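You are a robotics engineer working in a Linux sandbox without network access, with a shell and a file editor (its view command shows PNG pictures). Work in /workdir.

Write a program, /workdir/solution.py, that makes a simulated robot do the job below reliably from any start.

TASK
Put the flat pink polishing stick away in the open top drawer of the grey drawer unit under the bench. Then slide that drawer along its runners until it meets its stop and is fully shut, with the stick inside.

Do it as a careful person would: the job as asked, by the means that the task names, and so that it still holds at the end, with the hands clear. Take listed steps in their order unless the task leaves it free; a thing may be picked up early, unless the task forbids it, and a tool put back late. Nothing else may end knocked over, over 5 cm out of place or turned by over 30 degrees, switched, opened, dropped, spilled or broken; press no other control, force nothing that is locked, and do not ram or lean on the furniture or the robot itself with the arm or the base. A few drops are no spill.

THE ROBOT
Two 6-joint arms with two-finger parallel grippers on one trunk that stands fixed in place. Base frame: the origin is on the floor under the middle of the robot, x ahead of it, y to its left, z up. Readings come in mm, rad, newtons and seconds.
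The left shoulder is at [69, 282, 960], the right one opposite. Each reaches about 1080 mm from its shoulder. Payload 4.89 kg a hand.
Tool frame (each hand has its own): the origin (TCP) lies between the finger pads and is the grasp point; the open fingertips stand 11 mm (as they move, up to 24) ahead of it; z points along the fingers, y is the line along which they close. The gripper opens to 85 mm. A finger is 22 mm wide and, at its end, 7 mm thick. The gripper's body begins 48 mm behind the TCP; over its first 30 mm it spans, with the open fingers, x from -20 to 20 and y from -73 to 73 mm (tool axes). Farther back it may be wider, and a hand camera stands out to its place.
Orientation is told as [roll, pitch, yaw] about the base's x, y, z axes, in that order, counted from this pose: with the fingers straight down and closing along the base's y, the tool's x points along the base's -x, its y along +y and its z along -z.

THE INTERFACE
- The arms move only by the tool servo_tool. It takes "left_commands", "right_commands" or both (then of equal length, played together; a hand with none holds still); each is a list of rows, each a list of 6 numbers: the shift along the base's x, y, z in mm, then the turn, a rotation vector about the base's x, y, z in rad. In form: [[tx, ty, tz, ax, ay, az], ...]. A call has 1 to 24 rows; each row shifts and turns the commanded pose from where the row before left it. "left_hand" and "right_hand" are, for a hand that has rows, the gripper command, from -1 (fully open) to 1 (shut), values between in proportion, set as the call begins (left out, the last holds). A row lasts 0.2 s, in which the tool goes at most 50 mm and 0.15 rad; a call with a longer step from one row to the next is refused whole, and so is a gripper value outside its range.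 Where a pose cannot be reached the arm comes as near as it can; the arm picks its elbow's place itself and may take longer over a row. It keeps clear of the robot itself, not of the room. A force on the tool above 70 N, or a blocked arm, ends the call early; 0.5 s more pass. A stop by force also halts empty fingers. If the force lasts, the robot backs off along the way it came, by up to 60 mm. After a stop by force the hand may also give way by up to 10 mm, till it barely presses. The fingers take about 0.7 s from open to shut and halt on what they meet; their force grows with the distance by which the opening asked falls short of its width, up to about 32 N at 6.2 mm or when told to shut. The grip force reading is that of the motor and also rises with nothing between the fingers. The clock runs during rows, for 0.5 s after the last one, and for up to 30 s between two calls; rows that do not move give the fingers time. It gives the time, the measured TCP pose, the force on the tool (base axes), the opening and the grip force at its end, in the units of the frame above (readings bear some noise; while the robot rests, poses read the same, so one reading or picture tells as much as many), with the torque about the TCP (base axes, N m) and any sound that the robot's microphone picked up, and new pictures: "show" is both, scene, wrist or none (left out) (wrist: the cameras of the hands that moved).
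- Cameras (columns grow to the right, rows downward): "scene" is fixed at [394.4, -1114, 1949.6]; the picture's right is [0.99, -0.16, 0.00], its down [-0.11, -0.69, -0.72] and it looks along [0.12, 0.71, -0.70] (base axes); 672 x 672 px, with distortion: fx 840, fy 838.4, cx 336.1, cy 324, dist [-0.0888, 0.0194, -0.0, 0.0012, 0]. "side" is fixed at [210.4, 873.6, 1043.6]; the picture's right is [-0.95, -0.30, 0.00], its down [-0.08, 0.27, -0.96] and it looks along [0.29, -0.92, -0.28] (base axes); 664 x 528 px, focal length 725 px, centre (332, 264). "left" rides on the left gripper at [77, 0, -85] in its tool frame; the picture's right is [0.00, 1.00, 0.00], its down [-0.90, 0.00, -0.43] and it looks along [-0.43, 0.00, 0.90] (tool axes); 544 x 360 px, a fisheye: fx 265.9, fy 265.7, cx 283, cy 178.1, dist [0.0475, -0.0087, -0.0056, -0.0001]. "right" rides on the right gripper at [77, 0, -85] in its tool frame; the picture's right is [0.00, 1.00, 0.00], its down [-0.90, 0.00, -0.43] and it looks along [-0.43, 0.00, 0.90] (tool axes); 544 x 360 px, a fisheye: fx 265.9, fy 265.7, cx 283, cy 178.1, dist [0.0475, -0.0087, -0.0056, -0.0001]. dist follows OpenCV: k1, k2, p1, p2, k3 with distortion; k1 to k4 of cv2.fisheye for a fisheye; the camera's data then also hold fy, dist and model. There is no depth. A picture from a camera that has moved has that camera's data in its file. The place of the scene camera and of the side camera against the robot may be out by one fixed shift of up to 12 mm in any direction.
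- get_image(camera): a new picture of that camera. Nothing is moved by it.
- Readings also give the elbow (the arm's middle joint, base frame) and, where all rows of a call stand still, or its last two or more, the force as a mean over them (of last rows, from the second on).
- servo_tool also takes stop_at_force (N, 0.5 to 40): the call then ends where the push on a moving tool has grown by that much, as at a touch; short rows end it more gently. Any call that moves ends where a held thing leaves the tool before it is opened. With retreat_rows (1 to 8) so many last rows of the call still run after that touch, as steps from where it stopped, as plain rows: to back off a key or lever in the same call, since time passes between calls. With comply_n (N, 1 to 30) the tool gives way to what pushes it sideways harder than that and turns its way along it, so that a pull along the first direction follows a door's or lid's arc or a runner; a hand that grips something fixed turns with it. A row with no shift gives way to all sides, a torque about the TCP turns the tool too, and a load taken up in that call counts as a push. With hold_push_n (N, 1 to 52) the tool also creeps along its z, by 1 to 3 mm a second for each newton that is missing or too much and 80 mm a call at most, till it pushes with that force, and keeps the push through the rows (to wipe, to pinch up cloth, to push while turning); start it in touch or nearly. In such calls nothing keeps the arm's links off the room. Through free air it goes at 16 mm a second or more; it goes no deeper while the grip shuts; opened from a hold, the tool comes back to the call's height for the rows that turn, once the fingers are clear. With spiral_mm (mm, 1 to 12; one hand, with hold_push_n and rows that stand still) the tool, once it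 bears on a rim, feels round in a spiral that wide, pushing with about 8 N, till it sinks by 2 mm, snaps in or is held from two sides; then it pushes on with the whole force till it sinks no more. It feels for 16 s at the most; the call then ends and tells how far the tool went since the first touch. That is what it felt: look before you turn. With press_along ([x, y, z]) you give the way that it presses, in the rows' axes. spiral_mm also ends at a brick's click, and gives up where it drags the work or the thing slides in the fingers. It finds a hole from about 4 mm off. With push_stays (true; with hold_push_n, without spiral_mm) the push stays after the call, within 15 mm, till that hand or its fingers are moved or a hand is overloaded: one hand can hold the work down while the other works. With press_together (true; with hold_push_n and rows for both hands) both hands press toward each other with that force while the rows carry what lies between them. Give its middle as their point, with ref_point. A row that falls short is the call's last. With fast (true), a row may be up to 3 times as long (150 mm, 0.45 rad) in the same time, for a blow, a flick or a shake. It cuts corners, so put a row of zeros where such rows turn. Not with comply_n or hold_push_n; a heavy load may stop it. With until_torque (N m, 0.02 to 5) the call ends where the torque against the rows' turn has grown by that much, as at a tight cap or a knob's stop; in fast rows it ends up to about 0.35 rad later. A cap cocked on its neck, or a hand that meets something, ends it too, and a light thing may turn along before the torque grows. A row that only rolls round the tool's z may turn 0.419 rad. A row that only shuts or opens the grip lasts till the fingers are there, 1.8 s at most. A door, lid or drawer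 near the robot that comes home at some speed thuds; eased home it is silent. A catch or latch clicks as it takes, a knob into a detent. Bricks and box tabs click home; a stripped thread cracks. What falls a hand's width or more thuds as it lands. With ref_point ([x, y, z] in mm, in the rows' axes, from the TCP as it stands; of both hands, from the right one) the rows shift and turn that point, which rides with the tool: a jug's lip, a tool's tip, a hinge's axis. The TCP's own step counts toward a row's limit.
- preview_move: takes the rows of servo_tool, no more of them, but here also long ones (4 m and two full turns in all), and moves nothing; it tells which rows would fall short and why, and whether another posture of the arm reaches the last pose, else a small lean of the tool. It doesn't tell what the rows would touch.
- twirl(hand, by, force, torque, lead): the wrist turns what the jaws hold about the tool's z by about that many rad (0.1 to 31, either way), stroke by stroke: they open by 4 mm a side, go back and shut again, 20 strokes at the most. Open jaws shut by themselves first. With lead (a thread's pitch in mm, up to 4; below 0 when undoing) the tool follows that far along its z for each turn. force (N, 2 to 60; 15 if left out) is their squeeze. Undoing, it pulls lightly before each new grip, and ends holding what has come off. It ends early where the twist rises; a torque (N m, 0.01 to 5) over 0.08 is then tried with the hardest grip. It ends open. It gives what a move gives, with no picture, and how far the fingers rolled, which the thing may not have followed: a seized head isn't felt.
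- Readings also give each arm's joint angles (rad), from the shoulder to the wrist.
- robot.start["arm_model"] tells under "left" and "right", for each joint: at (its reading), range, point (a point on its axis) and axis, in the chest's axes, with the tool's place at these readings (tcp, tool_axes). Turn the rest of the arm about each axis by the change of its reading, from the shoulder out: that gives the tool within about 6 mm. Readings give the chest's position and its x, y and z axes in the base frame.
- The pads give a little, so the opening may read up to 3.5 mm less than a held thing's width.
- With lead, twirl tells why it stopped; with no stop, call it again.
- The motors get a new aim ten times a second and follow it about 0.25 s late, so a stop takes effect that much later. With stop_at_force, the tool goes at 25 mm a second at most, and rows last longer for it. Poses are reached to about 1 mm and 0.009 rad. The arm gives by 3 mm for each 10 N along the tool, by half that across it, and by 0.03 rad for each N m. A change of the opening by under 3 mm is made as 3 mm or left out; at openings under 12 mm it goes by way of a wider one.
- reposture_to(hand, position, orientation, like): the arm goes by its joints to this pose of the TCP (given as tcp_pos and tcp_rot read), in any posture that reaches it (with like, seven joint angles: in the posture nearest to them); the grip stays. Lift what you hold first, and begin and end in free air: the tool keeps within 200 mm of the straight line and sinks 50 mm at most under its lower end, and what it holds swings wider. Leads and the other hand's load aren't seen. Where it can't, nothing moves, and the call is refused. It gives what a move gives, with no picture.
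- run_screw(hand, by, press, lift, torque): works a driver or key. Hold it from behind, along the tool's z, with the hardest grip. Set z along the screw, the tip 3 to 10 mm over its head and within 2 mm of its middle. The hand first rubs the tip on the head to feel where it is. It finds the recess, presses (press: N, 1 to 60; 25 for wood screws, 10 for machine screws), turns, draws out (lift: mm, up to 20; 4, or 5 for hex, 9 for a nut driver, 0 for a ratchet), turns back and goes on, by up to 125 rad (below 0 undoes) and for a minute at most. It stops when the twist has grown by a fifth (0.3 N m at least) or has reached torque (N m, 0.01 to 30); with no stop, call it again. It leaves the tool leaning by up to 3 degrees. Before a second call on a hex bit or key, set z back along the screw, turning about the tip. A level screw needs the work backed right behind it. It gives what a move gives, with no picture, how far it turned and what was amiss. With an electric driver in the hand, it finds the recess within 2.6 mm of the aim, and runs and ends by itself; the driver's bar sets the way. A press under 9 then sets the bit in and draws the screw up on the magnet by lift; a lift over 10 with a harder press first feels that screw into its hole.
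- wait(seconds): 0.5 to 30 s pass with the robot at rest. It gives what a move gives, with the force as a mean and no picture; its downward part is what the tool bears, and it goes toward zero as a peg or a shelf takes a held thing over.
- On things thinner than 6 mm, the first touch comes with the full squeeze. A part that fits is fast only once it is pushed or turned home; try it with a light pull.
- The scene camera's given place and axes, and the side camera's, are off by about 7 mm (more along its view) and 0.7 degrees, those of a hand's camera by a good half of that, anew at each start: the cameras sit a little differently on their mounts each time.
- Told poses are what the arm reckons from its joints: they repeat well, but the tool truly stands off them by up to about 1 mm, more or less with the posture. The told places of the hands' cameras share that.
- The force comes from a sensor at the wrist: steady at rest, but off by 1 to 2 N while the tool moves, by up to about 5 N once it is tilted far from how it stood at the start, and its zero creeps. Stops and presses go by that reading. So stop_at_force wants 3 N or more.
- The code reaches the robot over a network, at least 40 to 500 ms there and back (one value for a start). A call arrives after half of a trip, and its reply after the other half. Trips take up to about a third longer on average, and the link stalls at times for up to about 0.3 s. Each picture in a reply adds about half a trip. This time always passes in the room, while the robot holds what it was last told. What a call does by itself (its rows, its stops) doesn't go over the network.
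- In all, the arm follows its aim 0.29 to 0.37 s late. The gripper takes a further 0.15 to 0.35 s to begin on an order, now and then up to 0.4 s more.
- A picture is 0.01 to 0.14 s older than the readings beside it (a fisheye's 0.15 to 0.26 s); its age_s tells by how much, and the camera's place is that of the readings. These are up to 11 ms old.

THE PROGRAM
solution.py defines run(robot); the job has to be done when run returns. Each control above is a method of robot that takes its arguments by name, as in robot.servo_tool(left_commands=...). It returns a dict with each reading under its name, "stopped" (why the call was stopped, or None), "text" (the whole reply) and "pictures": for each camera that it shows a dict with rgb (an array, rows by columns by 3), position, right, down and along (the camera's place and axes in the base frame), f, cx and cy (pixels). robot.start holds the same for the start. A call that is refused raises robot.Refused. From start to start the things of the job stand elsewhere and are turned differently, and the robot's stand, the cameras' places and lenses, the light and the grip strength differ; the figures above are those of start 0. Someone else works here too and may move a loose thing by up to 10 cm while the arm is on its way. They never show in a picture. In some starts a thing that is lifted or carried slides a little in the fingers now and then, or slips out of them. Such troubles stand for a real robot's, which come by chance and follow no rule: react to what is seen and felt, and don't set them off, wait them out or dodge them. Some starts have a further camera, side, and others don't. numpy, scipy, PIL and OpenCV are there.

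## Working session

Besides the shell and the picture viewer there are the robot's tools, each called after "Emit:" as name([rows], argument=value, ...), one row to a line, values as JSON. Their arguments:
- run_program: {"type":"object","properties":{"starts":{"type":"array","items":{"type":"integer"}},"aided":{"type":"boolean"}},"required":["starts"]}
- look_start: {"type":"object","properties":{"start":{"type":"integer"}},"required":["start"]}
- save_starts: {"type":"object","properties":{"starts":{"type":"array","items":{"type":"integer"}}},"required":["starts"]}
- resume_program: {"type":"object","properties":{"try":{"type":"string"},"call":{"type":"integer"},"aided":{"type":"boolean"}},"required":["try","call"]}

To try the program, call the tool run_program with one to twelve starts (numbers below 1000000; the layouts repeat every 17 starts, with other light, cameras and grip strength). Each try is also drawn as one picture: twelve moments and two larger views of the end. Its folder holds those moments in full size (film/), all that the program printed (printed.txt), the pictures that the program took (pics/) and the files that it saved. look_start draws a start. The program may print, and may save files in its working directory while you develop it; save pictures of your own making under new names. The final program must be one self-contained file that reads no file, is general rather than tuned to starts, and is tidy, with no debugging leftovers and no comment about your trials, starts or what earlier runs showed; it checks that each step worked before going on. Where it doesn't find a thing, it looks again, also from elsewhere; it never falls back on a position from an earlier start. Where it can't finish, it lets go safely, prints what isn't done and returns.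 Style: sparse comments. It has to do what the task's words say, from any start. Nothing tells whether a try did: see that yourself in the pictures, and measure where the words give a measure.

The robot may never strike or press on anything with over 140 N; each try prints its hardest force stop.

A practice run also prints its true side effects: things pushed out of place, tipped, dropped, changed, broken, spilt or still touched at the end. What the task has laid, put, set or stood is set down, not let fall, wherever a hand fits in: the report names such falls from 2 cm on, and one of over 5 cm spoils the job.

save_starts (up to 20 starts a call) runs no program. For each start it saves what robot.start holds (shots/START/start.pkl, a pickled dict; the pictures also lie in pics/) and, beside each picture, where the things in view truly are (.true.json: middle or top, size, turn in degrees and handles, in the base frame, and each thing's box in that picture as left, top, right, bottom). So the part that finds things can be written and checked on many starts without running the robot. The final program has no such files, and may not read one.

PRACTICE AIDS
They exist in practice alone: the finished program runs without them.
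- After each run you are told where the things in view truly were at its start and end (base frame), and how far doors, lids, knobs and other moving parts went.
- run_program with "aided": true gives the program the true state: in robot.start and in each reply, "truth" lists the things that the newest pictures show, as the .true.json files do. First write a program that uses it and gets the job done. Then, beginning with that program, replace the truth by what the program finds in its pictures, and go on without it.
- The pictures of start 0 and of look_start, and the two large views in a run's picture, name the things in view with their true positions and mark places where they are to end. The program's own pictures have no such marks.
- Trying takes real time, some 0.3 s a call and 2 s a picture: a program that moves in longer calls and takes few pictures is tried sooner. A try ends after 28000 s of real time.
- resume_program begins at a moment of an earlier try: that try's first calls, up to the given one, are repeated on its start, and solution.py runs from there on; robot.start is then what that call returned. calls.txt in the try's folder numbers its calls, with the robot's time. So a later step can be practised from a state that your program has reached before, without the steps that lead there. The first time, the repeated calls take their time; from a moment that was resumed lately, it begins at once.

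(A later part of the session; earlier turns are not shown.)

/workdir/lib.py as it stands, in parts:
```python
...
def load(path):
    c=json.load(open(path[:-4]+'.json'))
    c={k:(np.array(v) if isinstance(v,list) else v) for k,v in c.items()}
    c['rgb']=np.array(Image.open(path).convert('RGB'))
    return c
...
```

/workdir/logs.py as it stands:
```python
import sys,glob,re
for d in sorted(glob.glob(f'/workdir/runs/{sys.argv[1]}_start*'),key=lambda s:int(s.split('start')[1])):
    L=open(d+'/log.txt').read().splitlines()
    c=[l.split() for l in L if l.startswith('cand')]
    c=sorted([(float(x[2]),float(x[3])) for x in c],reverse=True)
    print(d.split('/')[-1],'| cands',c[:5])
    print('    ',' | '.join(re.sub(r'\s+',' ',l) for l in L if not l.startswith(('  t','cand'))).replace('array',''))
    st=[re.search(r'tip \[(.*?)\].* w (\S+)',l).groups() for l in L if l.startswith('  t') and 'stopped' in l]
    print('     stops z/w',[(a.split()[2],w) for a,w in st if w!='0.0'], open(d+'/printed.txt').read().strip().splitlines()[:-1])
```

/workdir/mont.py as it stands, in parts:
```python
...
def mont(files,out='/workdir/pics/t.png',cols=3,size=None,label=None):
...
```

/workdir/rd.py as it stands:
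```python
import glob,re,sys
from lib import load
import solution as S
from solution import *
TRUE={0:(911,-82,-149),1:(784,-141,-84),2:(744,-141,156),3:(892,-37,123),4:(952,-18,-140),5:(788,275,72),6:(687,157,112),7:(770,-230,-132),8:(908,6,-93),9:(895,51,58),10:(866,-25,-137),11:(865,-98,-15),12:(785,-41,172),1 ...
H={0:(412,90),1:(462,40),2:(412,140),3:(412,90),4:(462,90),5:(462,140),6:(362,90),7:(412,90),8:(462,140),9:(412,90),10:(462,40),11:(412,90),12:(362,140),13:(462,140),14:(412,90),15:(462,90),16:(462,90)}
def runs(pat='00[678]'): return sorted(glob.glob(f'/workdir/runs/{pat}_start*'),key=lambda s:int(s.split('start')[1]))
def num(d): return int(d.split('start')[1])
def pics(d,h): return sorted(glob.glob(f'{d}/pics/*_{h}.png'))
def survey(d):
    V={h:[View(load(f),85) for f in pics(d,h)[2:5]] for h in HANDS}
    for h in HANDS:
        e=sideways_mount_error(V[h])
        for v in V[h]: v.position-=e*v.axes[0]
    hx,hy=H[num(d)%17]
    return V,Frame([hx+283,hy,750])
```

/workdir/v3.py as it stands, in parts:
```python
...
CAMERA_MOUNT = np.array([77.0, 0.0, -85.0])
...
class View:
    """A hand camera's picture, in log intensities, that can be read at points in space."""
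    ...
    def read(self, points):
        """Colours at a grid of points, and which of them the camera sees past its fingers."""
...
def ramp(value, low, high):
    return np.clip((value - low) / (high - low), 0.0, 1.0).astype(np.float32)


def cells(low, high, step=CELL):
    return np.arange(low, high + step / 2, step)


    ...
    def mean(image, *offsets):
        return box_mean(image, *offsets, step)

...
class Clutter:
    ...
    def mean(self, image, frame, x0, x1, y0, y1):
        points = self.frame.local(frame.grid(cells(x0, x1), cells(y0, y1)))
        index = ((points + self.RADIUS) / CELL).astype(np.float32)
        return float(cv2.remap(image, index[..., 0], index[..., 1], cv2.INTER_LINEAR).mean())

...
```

Emit:
run_program(starts=[118,135,124,141,111,112,113,114,115,116,117,121])

```text
start 118: the program ran to its end; ended at 165 s after 57 calls; force stops 0; side effects: none; picture: runs/010_start118/film.png
truly, at the start (base frame, mm): polishing stick middle [891.0, -168.0, 756.0], turned -85.0 degrees; top drawer unit drawer inside top [763.0, 90.0, 490.0], turned -90.0 degrees; top drawer unit drawer middle [703.0, 90.0, 503.0], slid to 300.0 (shut 0.0, open 455.0); sample box middle [885.0, 270.0, 784.0], turned -90.0 degrees
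truly, at the end (base frame, mm): polishing stick middle [1039.0, 87.0, 496.0], turned 0.0 degrees; top drawer unit drawer middle [1003.0, 90.0, 503.0], slid to -0.0 (shut 0.0, open 455.0)
truly, parts that move: top drawer unit drawer slides from 0 (shut) to 455 (open) mm: 300 at the start, 0 to 300 on the way, -0 at the end; press ram slides from 0 (shut) to 42 (open) mm: -0 at the start, -0 to -0 on the way, -0 at the end; kitchen scale tare button slides from 0 (shut) to 2 (open) mm: -0 at the start, -0 to -0 on the way, -0 at the end; press lever turns from 0 (shut) to 105 (open) degrees: -0 at the start, -0 to -0 on the way, -0 at the end; ink pad lid turns from 0 (shut) to 180 (open) degrees: 180 at the start, 180 to 180 on the way, 180 at the end; middle drawer unit drawer slides from 0 (shut) to 455 (open) mm: 0 at the start, 0 to 0 on the way, 0 at the end
The stick is in the drawer and the drawer is shut.

start 135: the program ran to its end; ended at 166 s after 55 calls; force stops 0; side effects: none; picture: runs/010_start135/film.png
truly, at the start (base frame, mm): polishing stick middle [891.0, -168.0, 756.0], turned -85.0 degrees; top drawer unit drawer inside top [763.0, 90.0, 490.0], turned -90.0 degrees; top drawer unit drawer middle [703.0, 90.0, 503.0], slid to 300.0 (shut 0.0, open 455.0); leaf sprig middle [830.0, -537.0, 771.0], turned -100.0 degrees; press ram middle [1030.0, -200.0, 919.0], slid to -0.0 (shut 0.0, open 42.0); sample box middle [885.0, 270.0, 784.0], turned -90.0 degrees; creased face half middle [853.0, -541.0, 780.0], turned -100.0 degrees; unglued toy peach middle [853.0, -541.0, 763.0], turned -100.0 degrees; creased face half middle [917.0, -501.0, 780.0], turned 110.0 degrees; unglued toy peach middle [917.0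, -501.0, 763.0], turned 110.0 degrees; leaf sprig middle [939.0, -493.0, 771.0], turned 110.0 degrees; press lever middle [1093.0, -247.0, 987.0], turned to -0.0 degrees (shut 0.0, open 105.0); shallow steel tray middle [878.0, -562.0, 765.0], turned -95.0 degrees; cardboard liner middle [878.0, -562.0, 753.0], turned -95.0 degrees; toy peach middle [819.0, -606.0, 771.0], turned -110.0 degrees; creased face half middle [879.0, -613.0, 780.0], turned -30.0 degrees
truly, at the end (base frame, mm): polishing stick middle [1024.0, 86.0, 496.0], turned 0.0 degrees; top drawer unit drawer middle [1003.0, 90.0, 503.0], slid to -0.0 (shut 0.0, open 455.0)
truly, parts that move: top drawer unit drawer slides from 0 (shut) to 455 (open) mm: 300 at the start, 0 to 300 on the way, -0 at the end; press ram slides from 0 (shut) to 42 (open) mm: -0 at the start, -0 to -0 on the way, -0 at the end; press lever turns from 0 (shut) to 105 (open) degrees: -0 at the start, -0 to -0 on the way, -0 at the end; kitchen scale tare button slides from 0 (shut) to 2 (open) mm: -0 at the start, -0 to -0 on the way, -0 at the end; ink pad lid turns from 0 (shut) to 180 (open) degrees: 180 at the start, 180 to 180 on the way, 180 at the end; middle drawer unit drawer slides from 0 (shut) to 455 (open) mm: 0 at the start, 0 to 0 on the way, 0 at the end
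The stick is in the drawer and the drawer is shut.

start 124: the program ran to its end; ended at 156 s after 56 calls; force stops 0; side effects: none; picture: runs/010_start124/film.png
truly, at the start (base frame, mm): polishing stick middle [788.0, 275.0, 756.0], turned 72.0 degrees; top drawer unit drawer inside top [763.0, 140.0, 490.0], turned -90.0 degrees; top drawer unit drawer middle [703.0, 140.0, 503.0], slid to 300.0 (shut 0.0, open 455.0); sample box middle [885.0, 320.0, 784.0], turned -90.0 degrees; press ram middle [1030.0, -150.0, 919.0], slid to -0.0 (shut 0.0, open 42.0)
truly, at the end (base frame, mm): polishing stick middle [972.0, 141.0, 496.0], turned 0.0 degrees; top drawer unit drawer middle [1003.0, 140.0, 503.0], slid to -0.0 (shut 0.0, open 455.0)
truly, parts that move: top drawer unit drawer slides from 0 (shut) to 455 (open) mm: 300 at the start, 0 to 300 on the way, -0 at the end; press ram slides from 0 (shut) to 42 (open) mm: -0 at the start, -0 to -0 on the way, -0 at the end; kitchen scale tare button slides from 0 (shut) to 2 (open) mm: -0 at the start, -0 to -0 on the way, -0 at the end; press lever turns from 0 (shut) to 105 (open) degrees: -0 at the start, -0 to -0 on the way, -0 at the end; ink pad lid turns from 0 (shut) to 180 (open) degrees: 180 at the start, 180 to 180 on the way, 180 at the end; middle drawer unit drawer slides from 0 (shut) to 455 (open) mm: 0 at the start, 0 to 0 on the way, 0 at the end
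The stick is in the drawer and the drawer is shut.

start 141: the program ran to its end; ended at 194 s after 72 calls; force stops 0; side effects: none; picture: runs/010_start141/film.png
truly, at the start (base frame, mm): polishing stick middle [788.0, 275.0, 756.0], turned 72.0 degrees; top drawer unit drawer inside top [763.0, 140.0, 490.0], turned -90.0 degrees; top drawer unit drawer middle [703.0, 140.0, 503.0], slid to 300.0 (shut 0.0, open 455.0); press ram middle [1030.0, -150.0, 919.0], slid to -0.0 (shut 0.0, open 42.0); sample box middle [885.0, 320.0, 784.0], turned -90.0 degrees; press lever middle [1093.0, -197.0, 987.0], turned to -0.0 degrees (shut 0.0, open 105.0)
truly, at the end (base frame, mm): polishing stick middle [1012.0, 138.0, 496.0], turned 0.0 degrees; top drawer unit drawer middle [1003.0, 140.0, 503.0], slid to -0.0 (shut 0.0, open 455.0)
truly, parts that move: top drawer unit drawer slides from 0 (shut) to 455 (open) mm: 300 at the start, -0 to 300 on the way, -0 at the end; press ram slides from 0 (shut) to 42 (open) mm: -0 at the start, -0 to -0 on the way, -0 at the end; press lever turns from 0 (shut) to 105 (open) degrees: -0 at the start, -0 to -0 on the way, -0 at the end; kitchen scale tare button slides from 0 (shut) to 2 (open) mm: -0 at the start, -0 to -0 on the way, -0 at the end; ink pad lid turns from 0 (shut) to 180 (open) degrees: 180 at the start, 180 to 180 on the way, 180 at the end; middle drawer unit drawer slides from 0 (shut) to 455 (open) mm: 0 at the start, 0 to 0 on the way, 0 at the end
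Looking again: the hand met something on its way.
The stick is in the drawer and the drawer is shut.

start 111: the program ran to its end; ended at 153 s after 60 calls; force stops 0; side effects: none; picture: runs/010_start111/film.png
truly, at the start (base frame, mm): polishing stick middle [895.0, 51.0, 756.0], turned 58.0 degrees; top drawer unit drawer inside top [713.0, 90.0, 490.0], turned -90.0 degrees; top drawer unit drawer middle [653.0, 90.0, 503.0], slid to 300.0 (shut 0.0, open 455.0); sample box middle [835.0, 270.0, 784.0], turned -90.0 degrees; press ram middle [980.0, -200.0, 919.0], slid to -0.0 (shut 0.0, open 42.0)
truly, at the end (base frame, mm): polishing stick middle [963.0, 87.0, 496.0], turned 0.0 degrees; top drawer unit drawer middle [953.0, 90.0, 503.0], slid to -0.0 (shut 0.0, open 455.0); sample box middle [835.0, 270.0, 784.0], turned -90.0 degrees
truly, parts that move: top drawer unit drawer slides from 0 (shut) to 455 (open) mm: 300 at the start, -0 to 300 on the way, -0 at the end; press ram slides from 0 (shut) to 42 (open) mm: -0 at the start, -0 to -0 on the way, -0 at the end; press lever turns from 0 (shut) to 105 (open) degrees: -0 at the start, -0 to -0 on the way, -0 at the end; kitchen scale tare button slides from 0 (shut) to 2 (open) mm: -0 at the start, -0 to -0 on the way, -0 at the end; ink pad lid turns from 0 (shut) to 180 (open) degrees: 180 at the start, 180 to 180 on the way, 180 at the end; middle drawer unit drawer slides from 0 (shut) to 455 (open) mm: 0 at the start, 0 to 0 on the way, 0 at the end
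The stick is in the drawer and the drawer is shut.

start 112: the program ran to its end; ended at 154 s after 56 calls; force stops 0; side effects: none; picture: runs/010_start112/film.png
truly, at the start (base frame, mm): polishing stick middle [866.0, -25.0, 756.0], turned -137.0 degrees; top drawer unit drawer inside top [763.0, 40.0, 490.0], turned -90.0 degrees; top drawer unit drawer middle [703.0, 40.0, 503.0], slid to 300.0 (shut 0.0, open 455.0); sample box middle [885.0, 220.0, 784.0], turned -90.0 degrees
truly, at the end (base frame, mm): polishing stick middle [989.0, 34.0, 496.0], turned -180.0 degrees; top drawer unit drawer middle [1003.0, 40.0, 503.0], slid to -0.0 (shut 0.0, open 455.0)
truly, parts that move: top drawer unit drawer slides from 0 (shut) to 455 (open) mm: 300 at the start, 0 to 300 on the way, -0 at the end; press ram slides from 0 (shut) to 42 (open) mm: -0 at the start, -0 to -0 on the way, -0 at the end; press lever turns from 0 (shut) to 105 (open) degrees: -0 at the start, -0 to -0 on the way, -0 at the end; kitchen scale tare button slides from 0 (shut) to 2 (open) mm: -0 at the start, -0 to -0 on the way, -0 at the end; ink pad lid turns from 0 (shut) to 180 (open) degrees: 180 at the start, 180 to 180 on the way, 180 at the end; middle drawer unit drawer slides from 0 (shut) to 455 (open) mm: 0 at the start, 0 to 0 on the way, 0 at the end
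The stick is in the drawer and the drawer is shut.

start 113: the program ran to its end; ended at 156 s after 56 calls; force stops 0; side effects: none; picture: runs/010_start113/film.png
truly, at the start (base frame, mm): polishing stick middle [865.0, -98.0, 756.0], turned -15.0 degrees; top drawer unit drawer inside top [713.0, 90.0, 490.0], turned -90.0 degrees; top drawer unit drawer middle [653.0, 90.0, 503.0], slid to 300.0 (shut 0.0, open 455.0); press ram middle [980.0, -200.0, 919.0], slid to -0.0 (shut 0.0, open 42.0); sample box middle [835.0, 270.0, 784.0], turned -90.0 degrees; press lever middle [1043.0, -247.0, 987.0], turned to -0.0 degrees (shut 0.0, open 105.0)
truly, at the end (base frame, mm): polishing stick middle [931.0, 92.0, 496.0], turned 0.0 degrees; top drawer unit drawer middle [953.0, 90.0, 503.0], slid to -0.0 (shut 0.0, open 455.0); sample box middle [835.0, 270.0, 784.0], turned -90.0 degrees
truly, parts that move: top drawer unit drawer slides from 0 (shut) to 455 (open) mm: 300 at the start, 0 to 300 on the way, -0 at the end; press ram slides from 0 (shut) to 42 (open) mm: -0 at the start, -0 to -0 on the way, -0 at the end; press lever turns from 0 (shut) to 105 (open) degrees: -0 at the start, -0 to -0 on the way, -0 at the end; kitchen scale tare button slides from 0 (shut) to 2 (open) mm: -0 at the start, -0 to -0 on the way, -0 at the end; ink pad lid turns from 0 (shut) to 180 (open) degrees: 180 at the start, 180 to 180 on the way, 180 at the end; middle drawer unit drawer slides from 0 (shut) to 455 (open) mm: 0 at the start, 0 to 0 on the way, 0 at the end
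The stick is in the drawer and the drawer is shut.

start 114: the program ran to its end; ended at 145 s after 54 calls; force stops 0; side effects: none; picture: runs/010_start114/film.png
truly, at the start (base frame, mm): polishing stick middle [785.0, -41.0, 756.0], turned 172.0 degrees; top drawer unit drawer inside top [663.0, 140.0, 490.0], turned -90.0 degrees; top drawer unit drawer middle [603.0, 140.0, 503.0], slid to 300.0 (shut 0.0, open 455.0); sample box middle [785.0, 320.0, 784.0], turned -90.0 degrees; press ram middle [930.0, -150.0, 919.0], slid to -0.0 (shut 0.0, open 42.0); kitchen scale tare button middle [924.0, 255.0, 769.0], slid to -0.0 (shut 0.0, open 2.0); press lever middle [993.0, -197.0, 987.0], turned to -0.0 degrees (shut 0.0, open 105.0); kitchen scale middle [1010.0, 310.0, 759.0], turned -90.0 degrees; leaf sprig middle [730.0, -487.0, 771.0], turned -100.0 degrees; creased face half middle [817.0, -451.0, 780.0], turned 110.0 degrees; creased face half middle [753.0, -491.0, 780.0], turned -100.0 degrees; unglued toy peach middle [817.0, -451.0, 763.0], turned 110.0 degrees; leaf sprig middle [839.0, -443.0, 771.0], turned 110.0 degrees; unglued toy peach middle [753.0, -491.0, 763.0], turned -100.0 degrees
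truly, at the end (base frame, mm): polishing stick middle [876.0, 130.0, 496.0], turned 179.0 degrees; top drawer unit drawer middle [903.0, 140.0, 503.0], slid to -0.0 (shut 0.0, open 455.0); sample box middle [785.0, 320.0, 784.0], turned -90.0 degrees
truly, parts that move: top drawer unit drawer slides from 0 (shut) to 455 (open) mm: 300 at the start, -0 to 300 on the way, -0 at the end; press ram slides from 0 (shut) to 42 (open) mm: -0 at the start, -0 to -0 on the way, -0 at the end; kitchen scale tare button slides from 0 (shut) to 2 (open) mm: -0 at the start, -0 to -0 on the way, -0 at the end; press lever turns from 0 (shut) to 105 (open) degrees: -0 at the start, -0 to -0 on the way, -0 at the end; ink pad lid turns from 0 (shut) to 180 (open) degrees: 180 at the start, 180 to 180 on the way, 180 at the end; middle drawer unit drawer slides from 0 (shut) to 455 (open) mm: 0 at the start, 0 to 0 on the way, 0 at the end
The stick is in the drawer and the drawer is shut.

start 115: the program ran to its end; ended at 157 s after 55 calls; force stops 0; side effects: none; picture: runs/010_start115/film.png
truly, at the start (base frame, mm): polishing stick middle [852.0, 61.0, 756.0], turned 105.0 degrees; top drawer unit drawer inside top [763.0, 140.0, 490.0], turned -90.0 degrees; top drawer unit drawer middle [703.0, 140.0, 503.0], slid to 300.0 (shut 0.0, open 455.0); sample box middle [885.0, 320.0, 784.0], turned -90.0 degrees; press ram middle [1030.0, -150.0, 919.0], slid to -0.0 (shut 0.0, open 42.0); leaf sprig middle [830.0, -487.0, 771.0], turned -100.0 degrees; creased face half middle [853.0, -491.0, 780.0], turned -100.0 degrees; kitchen scale tare button middle [1024.0, 255.0, 769.0], slid to -0.0 (shut 0.0, open 2.0); unglued toy peach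 middle [853.0, -491.0, 763.0], turned -100.0 degrees
truly, at the end (base frame, mm): polishing stick middle [980.0, 139.0, 496.0], turned 179.0 degrees; top drawer unit drawer middle [1003.0, 140.0, 503.0], slid to -0.0 (shut 0.0, open 455.0)
truly, parts that move: top drawer unit drawer slides from 0 (shut) to 455 (open) mm: 300 at the start, -0 to 300 on the way, -0 at the end; press ram slides from 0 (shut) to 42 (open) mm: -0 at the start, -0 to -0 on the way, -0 at the end; kitchen scale tare button slides from 0 (shut) to 2 (open) mm: -0 at the start, -0 to -0 on the way, -0 at the end; ink pad lid turns from 0 (shut) to 180 (open) degrees: 180 at the start, 180 to 180 on the way, 180 at the end; press lever turns from 0 (shut) to 105 (open) degrees: -0 at the start, -0 to -0 on the way, -0 at the end; middle drawer unit drawer slides from 0 (shut) to 455 (open) mm: 0 at the start, 0 to 0 on the way, 0 at the end
The stick is in the drawer and the drawer is shut.

start 116: the program ran to its end; ended at 152 s after 53 calls; force stops 0; side effects: none; picture: runs/010_start116/film.png
truly, at the start (base frame, mm): polishing stick middle [808.0, -213.0, 756.0], turned 20.0 degrees; top drawer unit drawer inside top [713.0, 90.0, 490.0], turned -90.0 degrees; top drawer unit drawer middle [653.0, 90.0, 503.0], slid to 300.0 (shut 0.0, open 455.0); sample box middle [835.0, 270.0, 784.0], turned -90.0 degrees; kitchen scale tare button middle [974.0, 205.0, 769.0], slid to -0.0 (shut 0.0, open 2.0); leaf sprig middle [780.0, -537.0, 771.0], turned -100.0 degrees; creased face half middle [803.0, -541.0, 780.0], turned -100.0 degrees; unglued toy peach middle [803.0, -541.0, 763.0], turned -100.0 degrees; press ram middle [980.0, -200.0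, 919.0], slid to -0.0 (shut 0.0, open 42.0); creased face half middle [867.0, -501.0, 780.0], turned 110.0 degrees; unglued toy peach middle [867.0, -501.0, 763.0], turned 110.0 degrees; leaf sprig middle [889.0, -493.0, 771.0], turned 110.0 degrees; toy peach middle [769.0, -606.0, 771.0], turned -110.0 degrees; shallow steel tray middle [828.0, -562.0, 765.0], turned -95.0 degrees; cardboard liner middle [828.0, -562.0, 753.0], turned -95.0 degrees
truly, at the end (base frame, mm): polishing stick middle [932.0, 88.0, 496.0], turned 1.0 degrees; top drawer unit drawer middle [953.0, 90.0, 503.0], slid to -0.0 (shut 0.0, open 455.0); sample box middle [835.0, 270.0, 784.0], turned -90.0 degrees
truly, parts that move: top drawer unit drawer slides from 0 (shut) to 455 (open) mm: 300 at the start, 0 to 300 on the way, -0 at the end; kitchen scale tare button slides from 0 (shut) to 2 (open) mm: -0 at the start, -0 to -0 on the way, -0 at the end; press ram slides from 0 (shut) to 42 (open) mm: -0 at the start, -0 to -0 on the way, -0 at the end; press lever turns from 0 (shut) to 105 (open) degrees: -0 at the start, -0 to -0 on the way, -0 at the end; ink pad lid turns from 0 (shut) to 180 (open) degrees: 180 at the start, 180 to 180 on the way, 180 at the end; middle drawer unit drawer slides from 0 (shut) to 455 (open) mm: 0 at the start, 0 to 0 on the way, 0 at the end
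The stick is in the drawer and the drawer is shut.

start 117: the program ran to its end; ended at 153 s after 56 calls; force stops 0; side effects: none; picture: runs/010_start117/film.png
truly, at the start (base frame, mm): polishing stick middle [836.0, -32.0, 756.0], turned 81.0 degrees; top drawer unit drawer inside top [763.0, 90.0, 490.0], turned -90.0 degrees; top drawer unit drawer middle [703.0, 90.0, 503.0], slid to 300.0 (shut 0.0, open 455.0); sample box middle [885.0, 270.0, 784.0], turned -90.0 degrees
truly, at the end (base frame, mm): polishing stick middle [1003.0, 92.0, 496.0], turned 0.0 degrees; top drawer unit drawer middle [1003.0, 90.0, 503.0], slid to -0.0 (shut 0.0, open 455.0)
truly, parts that move: top drawer unit drawer slides from 0 (shut) to 455 (open) mm: 300 at the start, -0 to 300 on the way, -0 at the end; press ram slides from 0 (shut) to 42 (open) mm: -0 at the start, -0 to -0 on the way, -0 at the end; kitchen scale tare button slides from 0 (shut) to 2 (open) mm: -0 at the start, -0 to -0 on the way, -0 at the end; press lever turns from 0 (shut) to 105 (open) degrees: -0 at the start, -0 to -0 on the way, -0 at the end; ink pad lid turns from 0 (shut) to 180 (open) degrees: 180 at the start, 180 to 180 on the way, 180 at the end; middle drawer unit drawer slides from 0 (shut) to 455 (open) mm: 0 at the start, 0 to 0 on the way, 0 at the end
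The stick is in the drawer and the drawer is shut.

start 121: the program ran to its end; ended at 146 s after 55 calls; force stops 0; side effects: none; picture: runs/010_start121/film.png
truly, at the start (base frame, mm): polishing stick middle [744.0, -141.0, 756.0], turned 156.0 degrees; top drawer unit drawer inside top [713.0, 140.0, 490.0], turned -90.0 degrees; top drawer unit drawer middle [653.0, 140.0, 503.0], slid to 300.0 (shut 0.0, open 455.0); sample box middle [835.0, 320.0, 784.0], turned -90.0 degrees; press ram middle [980.0, -150.0, 919.0], slid to -0.0 (shut 0.0, open 42.0); press lever middle [1043.0, -197.0, 987.0], turned to -0.0 degrees (shut 0.0, open 105.0); leaf sprig middle [780.0, -487.0, 771.0], turned -100.0 degrees; creased face half middle [867.0, -451.0, 780.0], turned 110.0 degrees; creased face half middle [803.0, -491.0, 780.0], turned -100.0 degrees; unglued toy peach middle [867.0, -451.0, 763.0], turned 110.0 degrees; leaf sprig middle [889.0, -443.0, 771.0], turned 110.0 degrees; unglued toy peach middle [803.0, -491.0, 763.0], turned -100.0 degrees; kitchen scale tare button middle [974.0, 255.0, 769.0], slid to -0.0 (shut 0.0, open 2.0); shallow steel tray middle [828.0, -512.0, 765.0], turned -95.0 degrees; cardboard liner middle [828.0, -512.0, 753.0], turned -95.0 degrees
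truly, at the end (base frame, mm): polishing stick middle [961.0, 136.0, 496.0], turned 180.0 degrees; top drawer unit drawer middle [953.0, 140.0, 503.0], slid to -0.0 (shut 0.0, open 455.0); sample box middle [835.0, 320.0, 784.0], turned -90.0 degrees
truly, parts that move: top drawer unit drawer slides from 0 (shut) to 455 (open) mm: 300 at the start, 0 to 300 on the way, -0 at the end; press ram slides from 0 (shut) to 42 (open) mm: -0 at the start, -0 to -0 on the way, -0 at the end; press lever turns from 0 (shut) to 105 (open) degrees: -0 at the start, -0 to -0 on the way, -0 at the end; kitchen scale tare button slides from 0 (shut) to 2 (open) mm: -0 at the start, -0 to -0 on the way, -0 at the end; ink pad lid turns from 0 (shut) to 180 (open) degrees: 180 at the start, 180 to 180 on the way, 180 at the end; middle drawer unit drawer slides from 0 (shut) to 455 (open) mm: 0 at the start, 0 to 0 on the way, 0 at the end
The stick is in the drawer and the drawer is shut.
```

```bash
cd /workdir; python logs.py 010 | grep -v cands | sed 's/drawer \[[^|]*|//; s/hover \[0[^|]*| //g' | cut -c1-330; grep -n -B6 -A4 "stopped" runs/010_start141/log.txt | head -30 | cut -c1-200
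```

```text
      grasp right [56. 36.] 0.0 2.82 | hover [889.1 47.6 750. ] 60.5 | hover [892.5 45.6 750. ] 57.0 | hover [889.9 47.1 750. ] 61.0 | hover [892.1 45.8 750. ] 57.5 | in drawer [(0.57, ([657., 87., 490.]), 356)] | push 12 8.4 | push 22 8.3
     stops z/w [('757.5', '40.3'), ('501.2', '25.1')] []
      grasp right [44. 12.] 7.5 2.51 | hover [864.6 -25.7 750. ] 225.5 | in drawer [(0.78, ([681., 34., 490.]), 184)] | push 12 20.3 | push 22 20.2
     stops z/w [('753.4', '40.3'), ('503.1', '24.7'), ('498.5', '24.7')] []
      grasp right [-16. 12.] 0.0 2.26 | hover [860.9 -98.1 750. ] 347.0 | hover [861.2 -97.6 750. ] 347.5 | in drawer [(0.71, ([622., 90., 490.]), 0)] | push 12 5.3 | push 22 5.3
     stops z/w [('753.9', '40.5'), ('496.8', '24.8')] []
      grasp right [-8. 12.] -7.5 2.45 | hover [776.5 -41.3 750. ] 174.0 | in drawer [(0.71, ([572., 128., 490.]), 180)] | push 12 5.4 | push 22 5.4
     stops z/w [('753.', '40.5'), ('495.4', '24.8')] []
      grasp left [-72. 18.] -7.5 2.8 | hover [848.9 64.3 750. ] 105.0 | hover [849.6 62.3 750. ] 105.0 | in drawer [(0.81, ([675., 137., 490.]), 176)] | push 12 8.6 | push 22 8.5
     stops z/w [('754.9', '39.9'), ('497.3', '25.1')] []
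      grasp right [20. 12.] 0.0 2.15 | hover [ 812. -212.8 750. ] 20.5 | in drawer [(0.75, ([632., 89., 490.]), 4)] | push 12 0.2 | push 22 0.1
     stops z/w [('754.', '40.4'), ('496.4', '24.8')] []
      grasp right [84. 18.] -7.5 2.47 | hover [836.9 -38.8 750. ] 77.5 | hover [834.5 -40.4 750. ] 79.5 | in drawer [(0.54, ([693., 91., 490.]), 356)] | push 12 14.7 | push 22 14.7
     stops z/w [('754.9', '39.6'), ('501.1', '25.2')] []
      grasp right [-84. 12.] -45.0 4.75 | hover [ 887.3 -155.3 750. ] 274.0 | hover [ 886.8 -154.6 750. ] 274.5 | in drawer [(0.35, ([721., 87., 490.]), 356)] | push 12 20.5 | push 22 20.4
     stops z/w [('753.3', '40.8'), ('495.9', '26.0')] []
      grasp right [-24. 12.] 30.0 3.0 | hover [ 744.4 -140.9 750. ] 153.0 | hover [ 744.6 -140.5 750. ] 153.0 | in drawer [(0.5, ([651., 134., 490.]), 176)] | push 12 2.4 | push 22 2.4
     stops z/w [('754.1', '40.5'), ('496.5', '24.4')] []
      grasp left [72. 12.] 7.5 2.48 | hover [787.9 271.1 750. ] 70.0 | hover [787.9 271.2 750. ] 69.5 | in drawer [(0.74, ([660., 138., 490.]), 0)] | push 12 21.6 | push 22 21.5
     stops z/w [('753.7', '40.0'), ('496.3', '24.9')] []
      grasp right [-84. 12.] -45.0 4.62 | hover [ 888.9 -165.4 750. ] 274.5 | in drawer [(0.38, ([713., 86., 490.]), 356)] | push 12 5.3 | push 22 5.3
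     stops z/w [('754.1', '40.5'), ('505.7', '25.7'), ('496.7', '25.7')] []
      grasp left [72. 12.] 7.5 2.79 | hover [789.1 273.1 750. ] 69.5 | grasp left [72. 12.] -37.5 4.09 | hover [789.6 272.9 750. ] 69.5 | in drawer [(0.62, ([708., 140., 490.]), 0)] | push 12 11.9 | push 22 11.9
     stops z/w [('772.6', '40.5'), ('754.1', '40.0'), ('503.5', '25.5'), ('497.', '25.5')] ['Looking again: the hand met something on its way.']
28-  t31.5 left tip [734.8 255.6 913.4] rot [ -0. -12.  72.] F [-0.1, -0.1, 0.3] w 85.1 None None
29-  t33.0 left tip [734.7 255.8 913.4] rot [ -0. -12.  72.] F [0.0, 0.0, 0.5] w 40.5 grip None
30-  t37.4 left tip [785.4 255.8 843.3] rot [  0. -12.  72.] F [-0.2, 0.2, 0.6] w 40.5 6 None
31-hover [0.68]
32-hover [789.1 273.1 750. ] 69.5
33-  t41.5 left tip [788.5 271.1 796.2] rot [  0. -12.  70.] F [0.2, -0.4, 0.4] w 40.5 5 None
34:  t44.3 left tip [790.5 276.1 772.6] rot [ -0. -12.  69.] F [-0.4, 0.2, 1.8] w 40.5 4 stopped in row 11 (left hand): the force on the tool changed by as much as was asked; the 
35-  t45.5 left tip [787.9 270.4 796.4] rot [ -0. -12.  70.] F [0.4, 0.5, 0.2] w 40.5 None None
36-  t47.0 left tip [785.5 256.1 842.7] rot [  0. -12.  72.] F [0.2, 0.7, 0.2] w 40.5 None None
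37-  t49.1 left tip [735.2 255.6 914.5] rot [  0. -12.  72.] F [0.3, 0.3, 0.0] w 40.5 None None
38-  t50.8 left tip [735.3 255.6 914.5] rot [ -0. -12.  72.] F [0.8, 0.1, 0.2] w 84.9 grip None
--
63-  t76.5 left tip [729.1 241.3 913.5] rot [  0. -12.  72.] F [0.0, 0.5, 0.2] w 40.0 grip None
64-  t80.9 left tip [780.2 241.2 843.5] rot [  0. -12.  72.] F [-0.1, 0.2, 0.4] w 40.0 6 None
65-hover [0.67]
66-hover [789.6 272.9 750. ] 69.5
67-  t84.8 left tip [772.9 229.5 796.7] rot [ -0. -12.  69.] F [0.3, -0.1, 0.3] w 40.0 5 None
68-  t87.7 left tip [775.3 235.  765. ] rot [ -0. -12.  69.] F [0.1, 0.1, 0.0] w 40.0 4 None
69:  t90.5 left tip [776.6 237.3 754.1] rot [  0. -12.  69.] F [0.3, 0.6, 0.5] w 40.0 4 stopped in row 11 (left hand): the force on the tool changed by as much as was asked; the 
70-  t91.4 left tip [776.5 237.2 756. ] rot [  0. -12.  69.] F [0.0, 0.2, 0.0] w 40.0 None None
71-  t92.7 left tip [776.5 237.2 756.1] rot [  0. -12.  69.] F [0.0, 0.4, 0.2] w 25.5 grip None
72-  t95.0 left tip [776.  237.2 841.3] rot [  0. -12.  69.] F [0.1, -0.1, -0.5] w 25.5 None None
73-  t98.0 left tip [802.2 137.5 837.8] rot [  0. -12.  -0.] F [-0.1, 0.7, -0.1] w 25.5 None None
74-  t100.7 left tip [610.9 137.9 838.4] rot [  0. -12.  -0.] F [-0.1, -0.1, -0.6] w 25.5 None None
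75-  t103.4 left tip [611.9 137.7 646.9] rot [  0. -12.  -0.] F [-0.4, 0.2, 0.4] w 25.5 None None
76-  t106.5 left tip [651.8 137.1 602.6] rot [  0. -12.   0.] F [-0.2, 0.4, 0.3] w 25.5 6 None
77-  t109.7 left tip [674.5 138.3 548.5] rot [ -0. -12.   0.] F [-0.1, 0.1, -0.1] w 25.5 6 None
78-  t112.6 left tip [674.7 137.6 507.8] rot [ -0. -12.   0.] F [-0.4, 0.0, 0.0] w 25.5 4 None
79:  t114.3 left tip [674.5 137.6 503.5] rot [ -0. -12.   0.] F [-0.4, 0.3, 0.1] w 25.5 4 stopped in row 6 (left hand): the force on the tool changed by as much as was asked; the c
80:  t117.0 left tip [675.  137.6 497. ] rot [ -0. -12.   0.] F [-0.4, -0.2, 0.4] w 25.5 12 stopped in row 11 (left hand): the force on the tool changed by as much as was asked; the 
```

View /workdir/runs/010_start141/film.png

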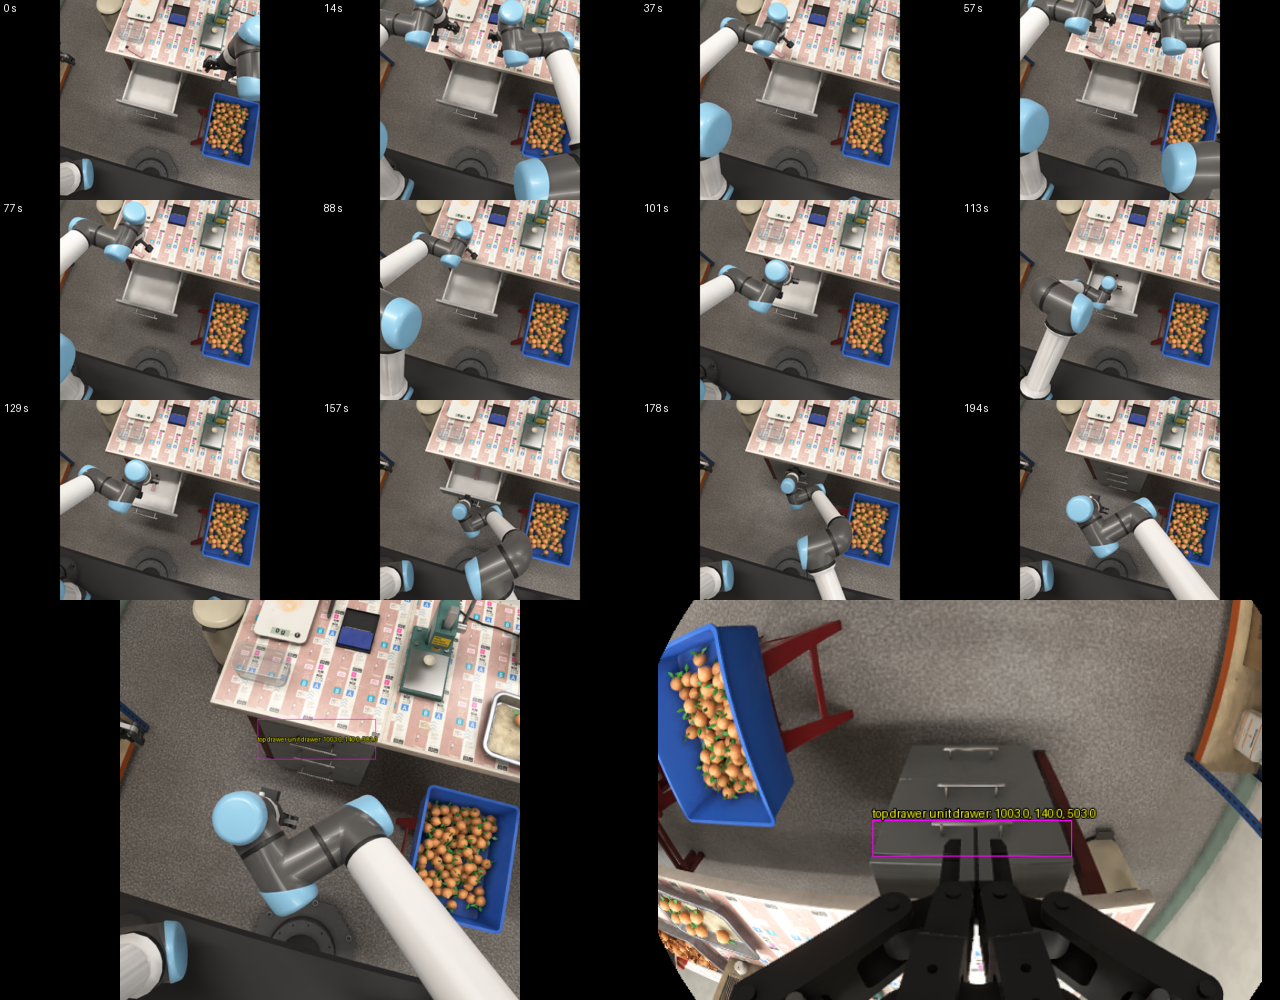

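```bash
cd /workdir && cat > t7.py <<'EOF'
from rd import *; from mont import mont
import re
def fingers_map(views,ys,zs):
    greys=[]
    for view in views:
        right,down,along=view.axes
        tx,tz=-0.90*down-0.43*along,0.90*along-0.43*down
        tcp=view.position-CAMERA_MOUNT@[tx,right,tz]
        greys.append(view.read(tcp+ys[None,:,None]*right+zs[:,None,None]*tz)[0].mean(-1))
    b=np.max(greys,0); return ramp(np.percentile(b,80)-b,0.6,1.0),b
ims=[];R=[]
for d in runs('0[01][06789]'):
    if not os.path.exists(d+'/log.txt') if 'os' in dir() else False: continue
    try: L=open(d+'/log.txt').read().splitlines()
    except: continue
    n=num(d); t=TRUE[n%17]
    g=[l for l in L if l.startswith('grasp')][0]; h=g.split()[1]; yaw,lean=map(float,re.search(r'\[(.*?)\]',g).group(1).split())
    i=L.index(g); hv=[]
    for l in L[i+1:]:
        if l.startswith('grasp'): break
        m=re.match(r'hover \[(.*?)\] (\S+)',l)
        if m: hv.append(np.array(m.group(1).split(),float))
    e=hv[-1][:2]-t[:2]; y=np.radians(yaw); ea=e@[np.cos(y),np.sin(y)]; el=e@[-np.sin(y),np.cos(y)]
    V=[View(load(f),85) for f in pics(d,h)[2:5]]
    ys,zs=cells(-80,80,.5),cells(-10,55,.5)
    f,b=fingers_map(V,ys,zs)
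    prof=cv2.blur(f,(9,1)); m=np.abs(ys)>35
    p=np.minimum(prof[:,ys>35].max(1),prof[:,ys<-35].max(1)); z=zs[0]+p.sum()*.5
    R.append((n,lean,ea,el,z)); ims.append((np.dstack([f]*3)*255).astype(np.uint8))
    print(n,h,yaw,lean,round(ea,1),round(el,1),round(z,1))
R=np.array(R); x=R[:,4]; ya=R[:,2]*np.cos(np.radians(R[:,1]+22))
k=np.polyfit(x,ya,1); print(k,-k[1]/k[0],ya.std(),(ya-np.polyval(k,x)).std())
mont(ims[:24],cols=4)
EOF
python t7.py
```

```text
1 right 96.0 12.0 -3.9 0.8 26.4
2 right -24.0 12.0 -1.2 -3.0 25.9
3 left -56.0 36.0 -9.8 -0.8 26.1
4 right 40.0 36.0 -13.8 0.2 31.5
6 left -68.0 12.0 -1.1 -2.7 17.7
7 right 48.0 12.0 -6.9 1.4 26.4
8 right 84.0 30.0 -9.3 1.2 25.1
9 right 56.0 36.0 0.3 2.1 19.4
10 right 44.0 24.0 -9.3 0.3 31.9
11 right -16.0 12.0 -4.8 0.2 21.9
12 right -8.0 12.0 0.1 -2.4 16.6
13 left -76.0 12.0 -2.3 -1.3 19.1
14 right 20.0 12.0 -3.6 -2.4 24.8
15 right 80.0 18.0 -4.0 -1.2 20.1
16 right -84.0 12.0 -2.5 -1.0 20.2
33 right -84.0 12.0 -4.7 -1.0 22.6
50 right -84.0 12.0 4.8 -1.3 11.6
101 right -88.0 12.0 -5.6 -1.1 21.9
102 right 28.0 24.0 -4.0 -2.5 18.1
103 right -84.0 12.0 -7.0 -4.2 24.1
104 right -24.0 12.0 4.5 1.1 15.7
105 left -56.0 36.0 2.2 -0.4 14.4
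106 right 40.0 36.0 -6.1 1.7 22.0
107 left 72.0 12.0 -2.3 -2.5 21.7
108 left -68.0 12.0 -5.2 -2.4 25.0
109 right 44.0 12.0 -5.9 -1.8 23.0
110 right 84.0 24.0 -2.3 0.6 18.4
111 right 56.0 36.0 -5.9 -0.5 23.6
112 right 44.0 12.0 -1.5 0.5 19.4
113 right -16.0 12.0 -3.8 -0.7 23.4
114 right -8.0 12.0 -8.4 -1.5 24.9
115 left -72.0 18.0 -2.0 -1.9 20.2
116 right 20.0 12.0 3.8 -1.2 17.9
117 right 84.0 18.0 -8.5 0.6 26.3
118 right -84.0 12.0 -13.8 -2.8 30.3
121 right -24.0 12.0 0.3 0.7 18.3
124 left 72.0 12.0 -3.6 -1.1 20.2
135 right -84.0 12.0 -2.8 -1.8 23.6
141 left 72.0 12.0 -1.5 -1.6 18.7
[-0.59549419 10.26904319] 17.244573232709925 3.0729496482163743 1.6081068584453229
```

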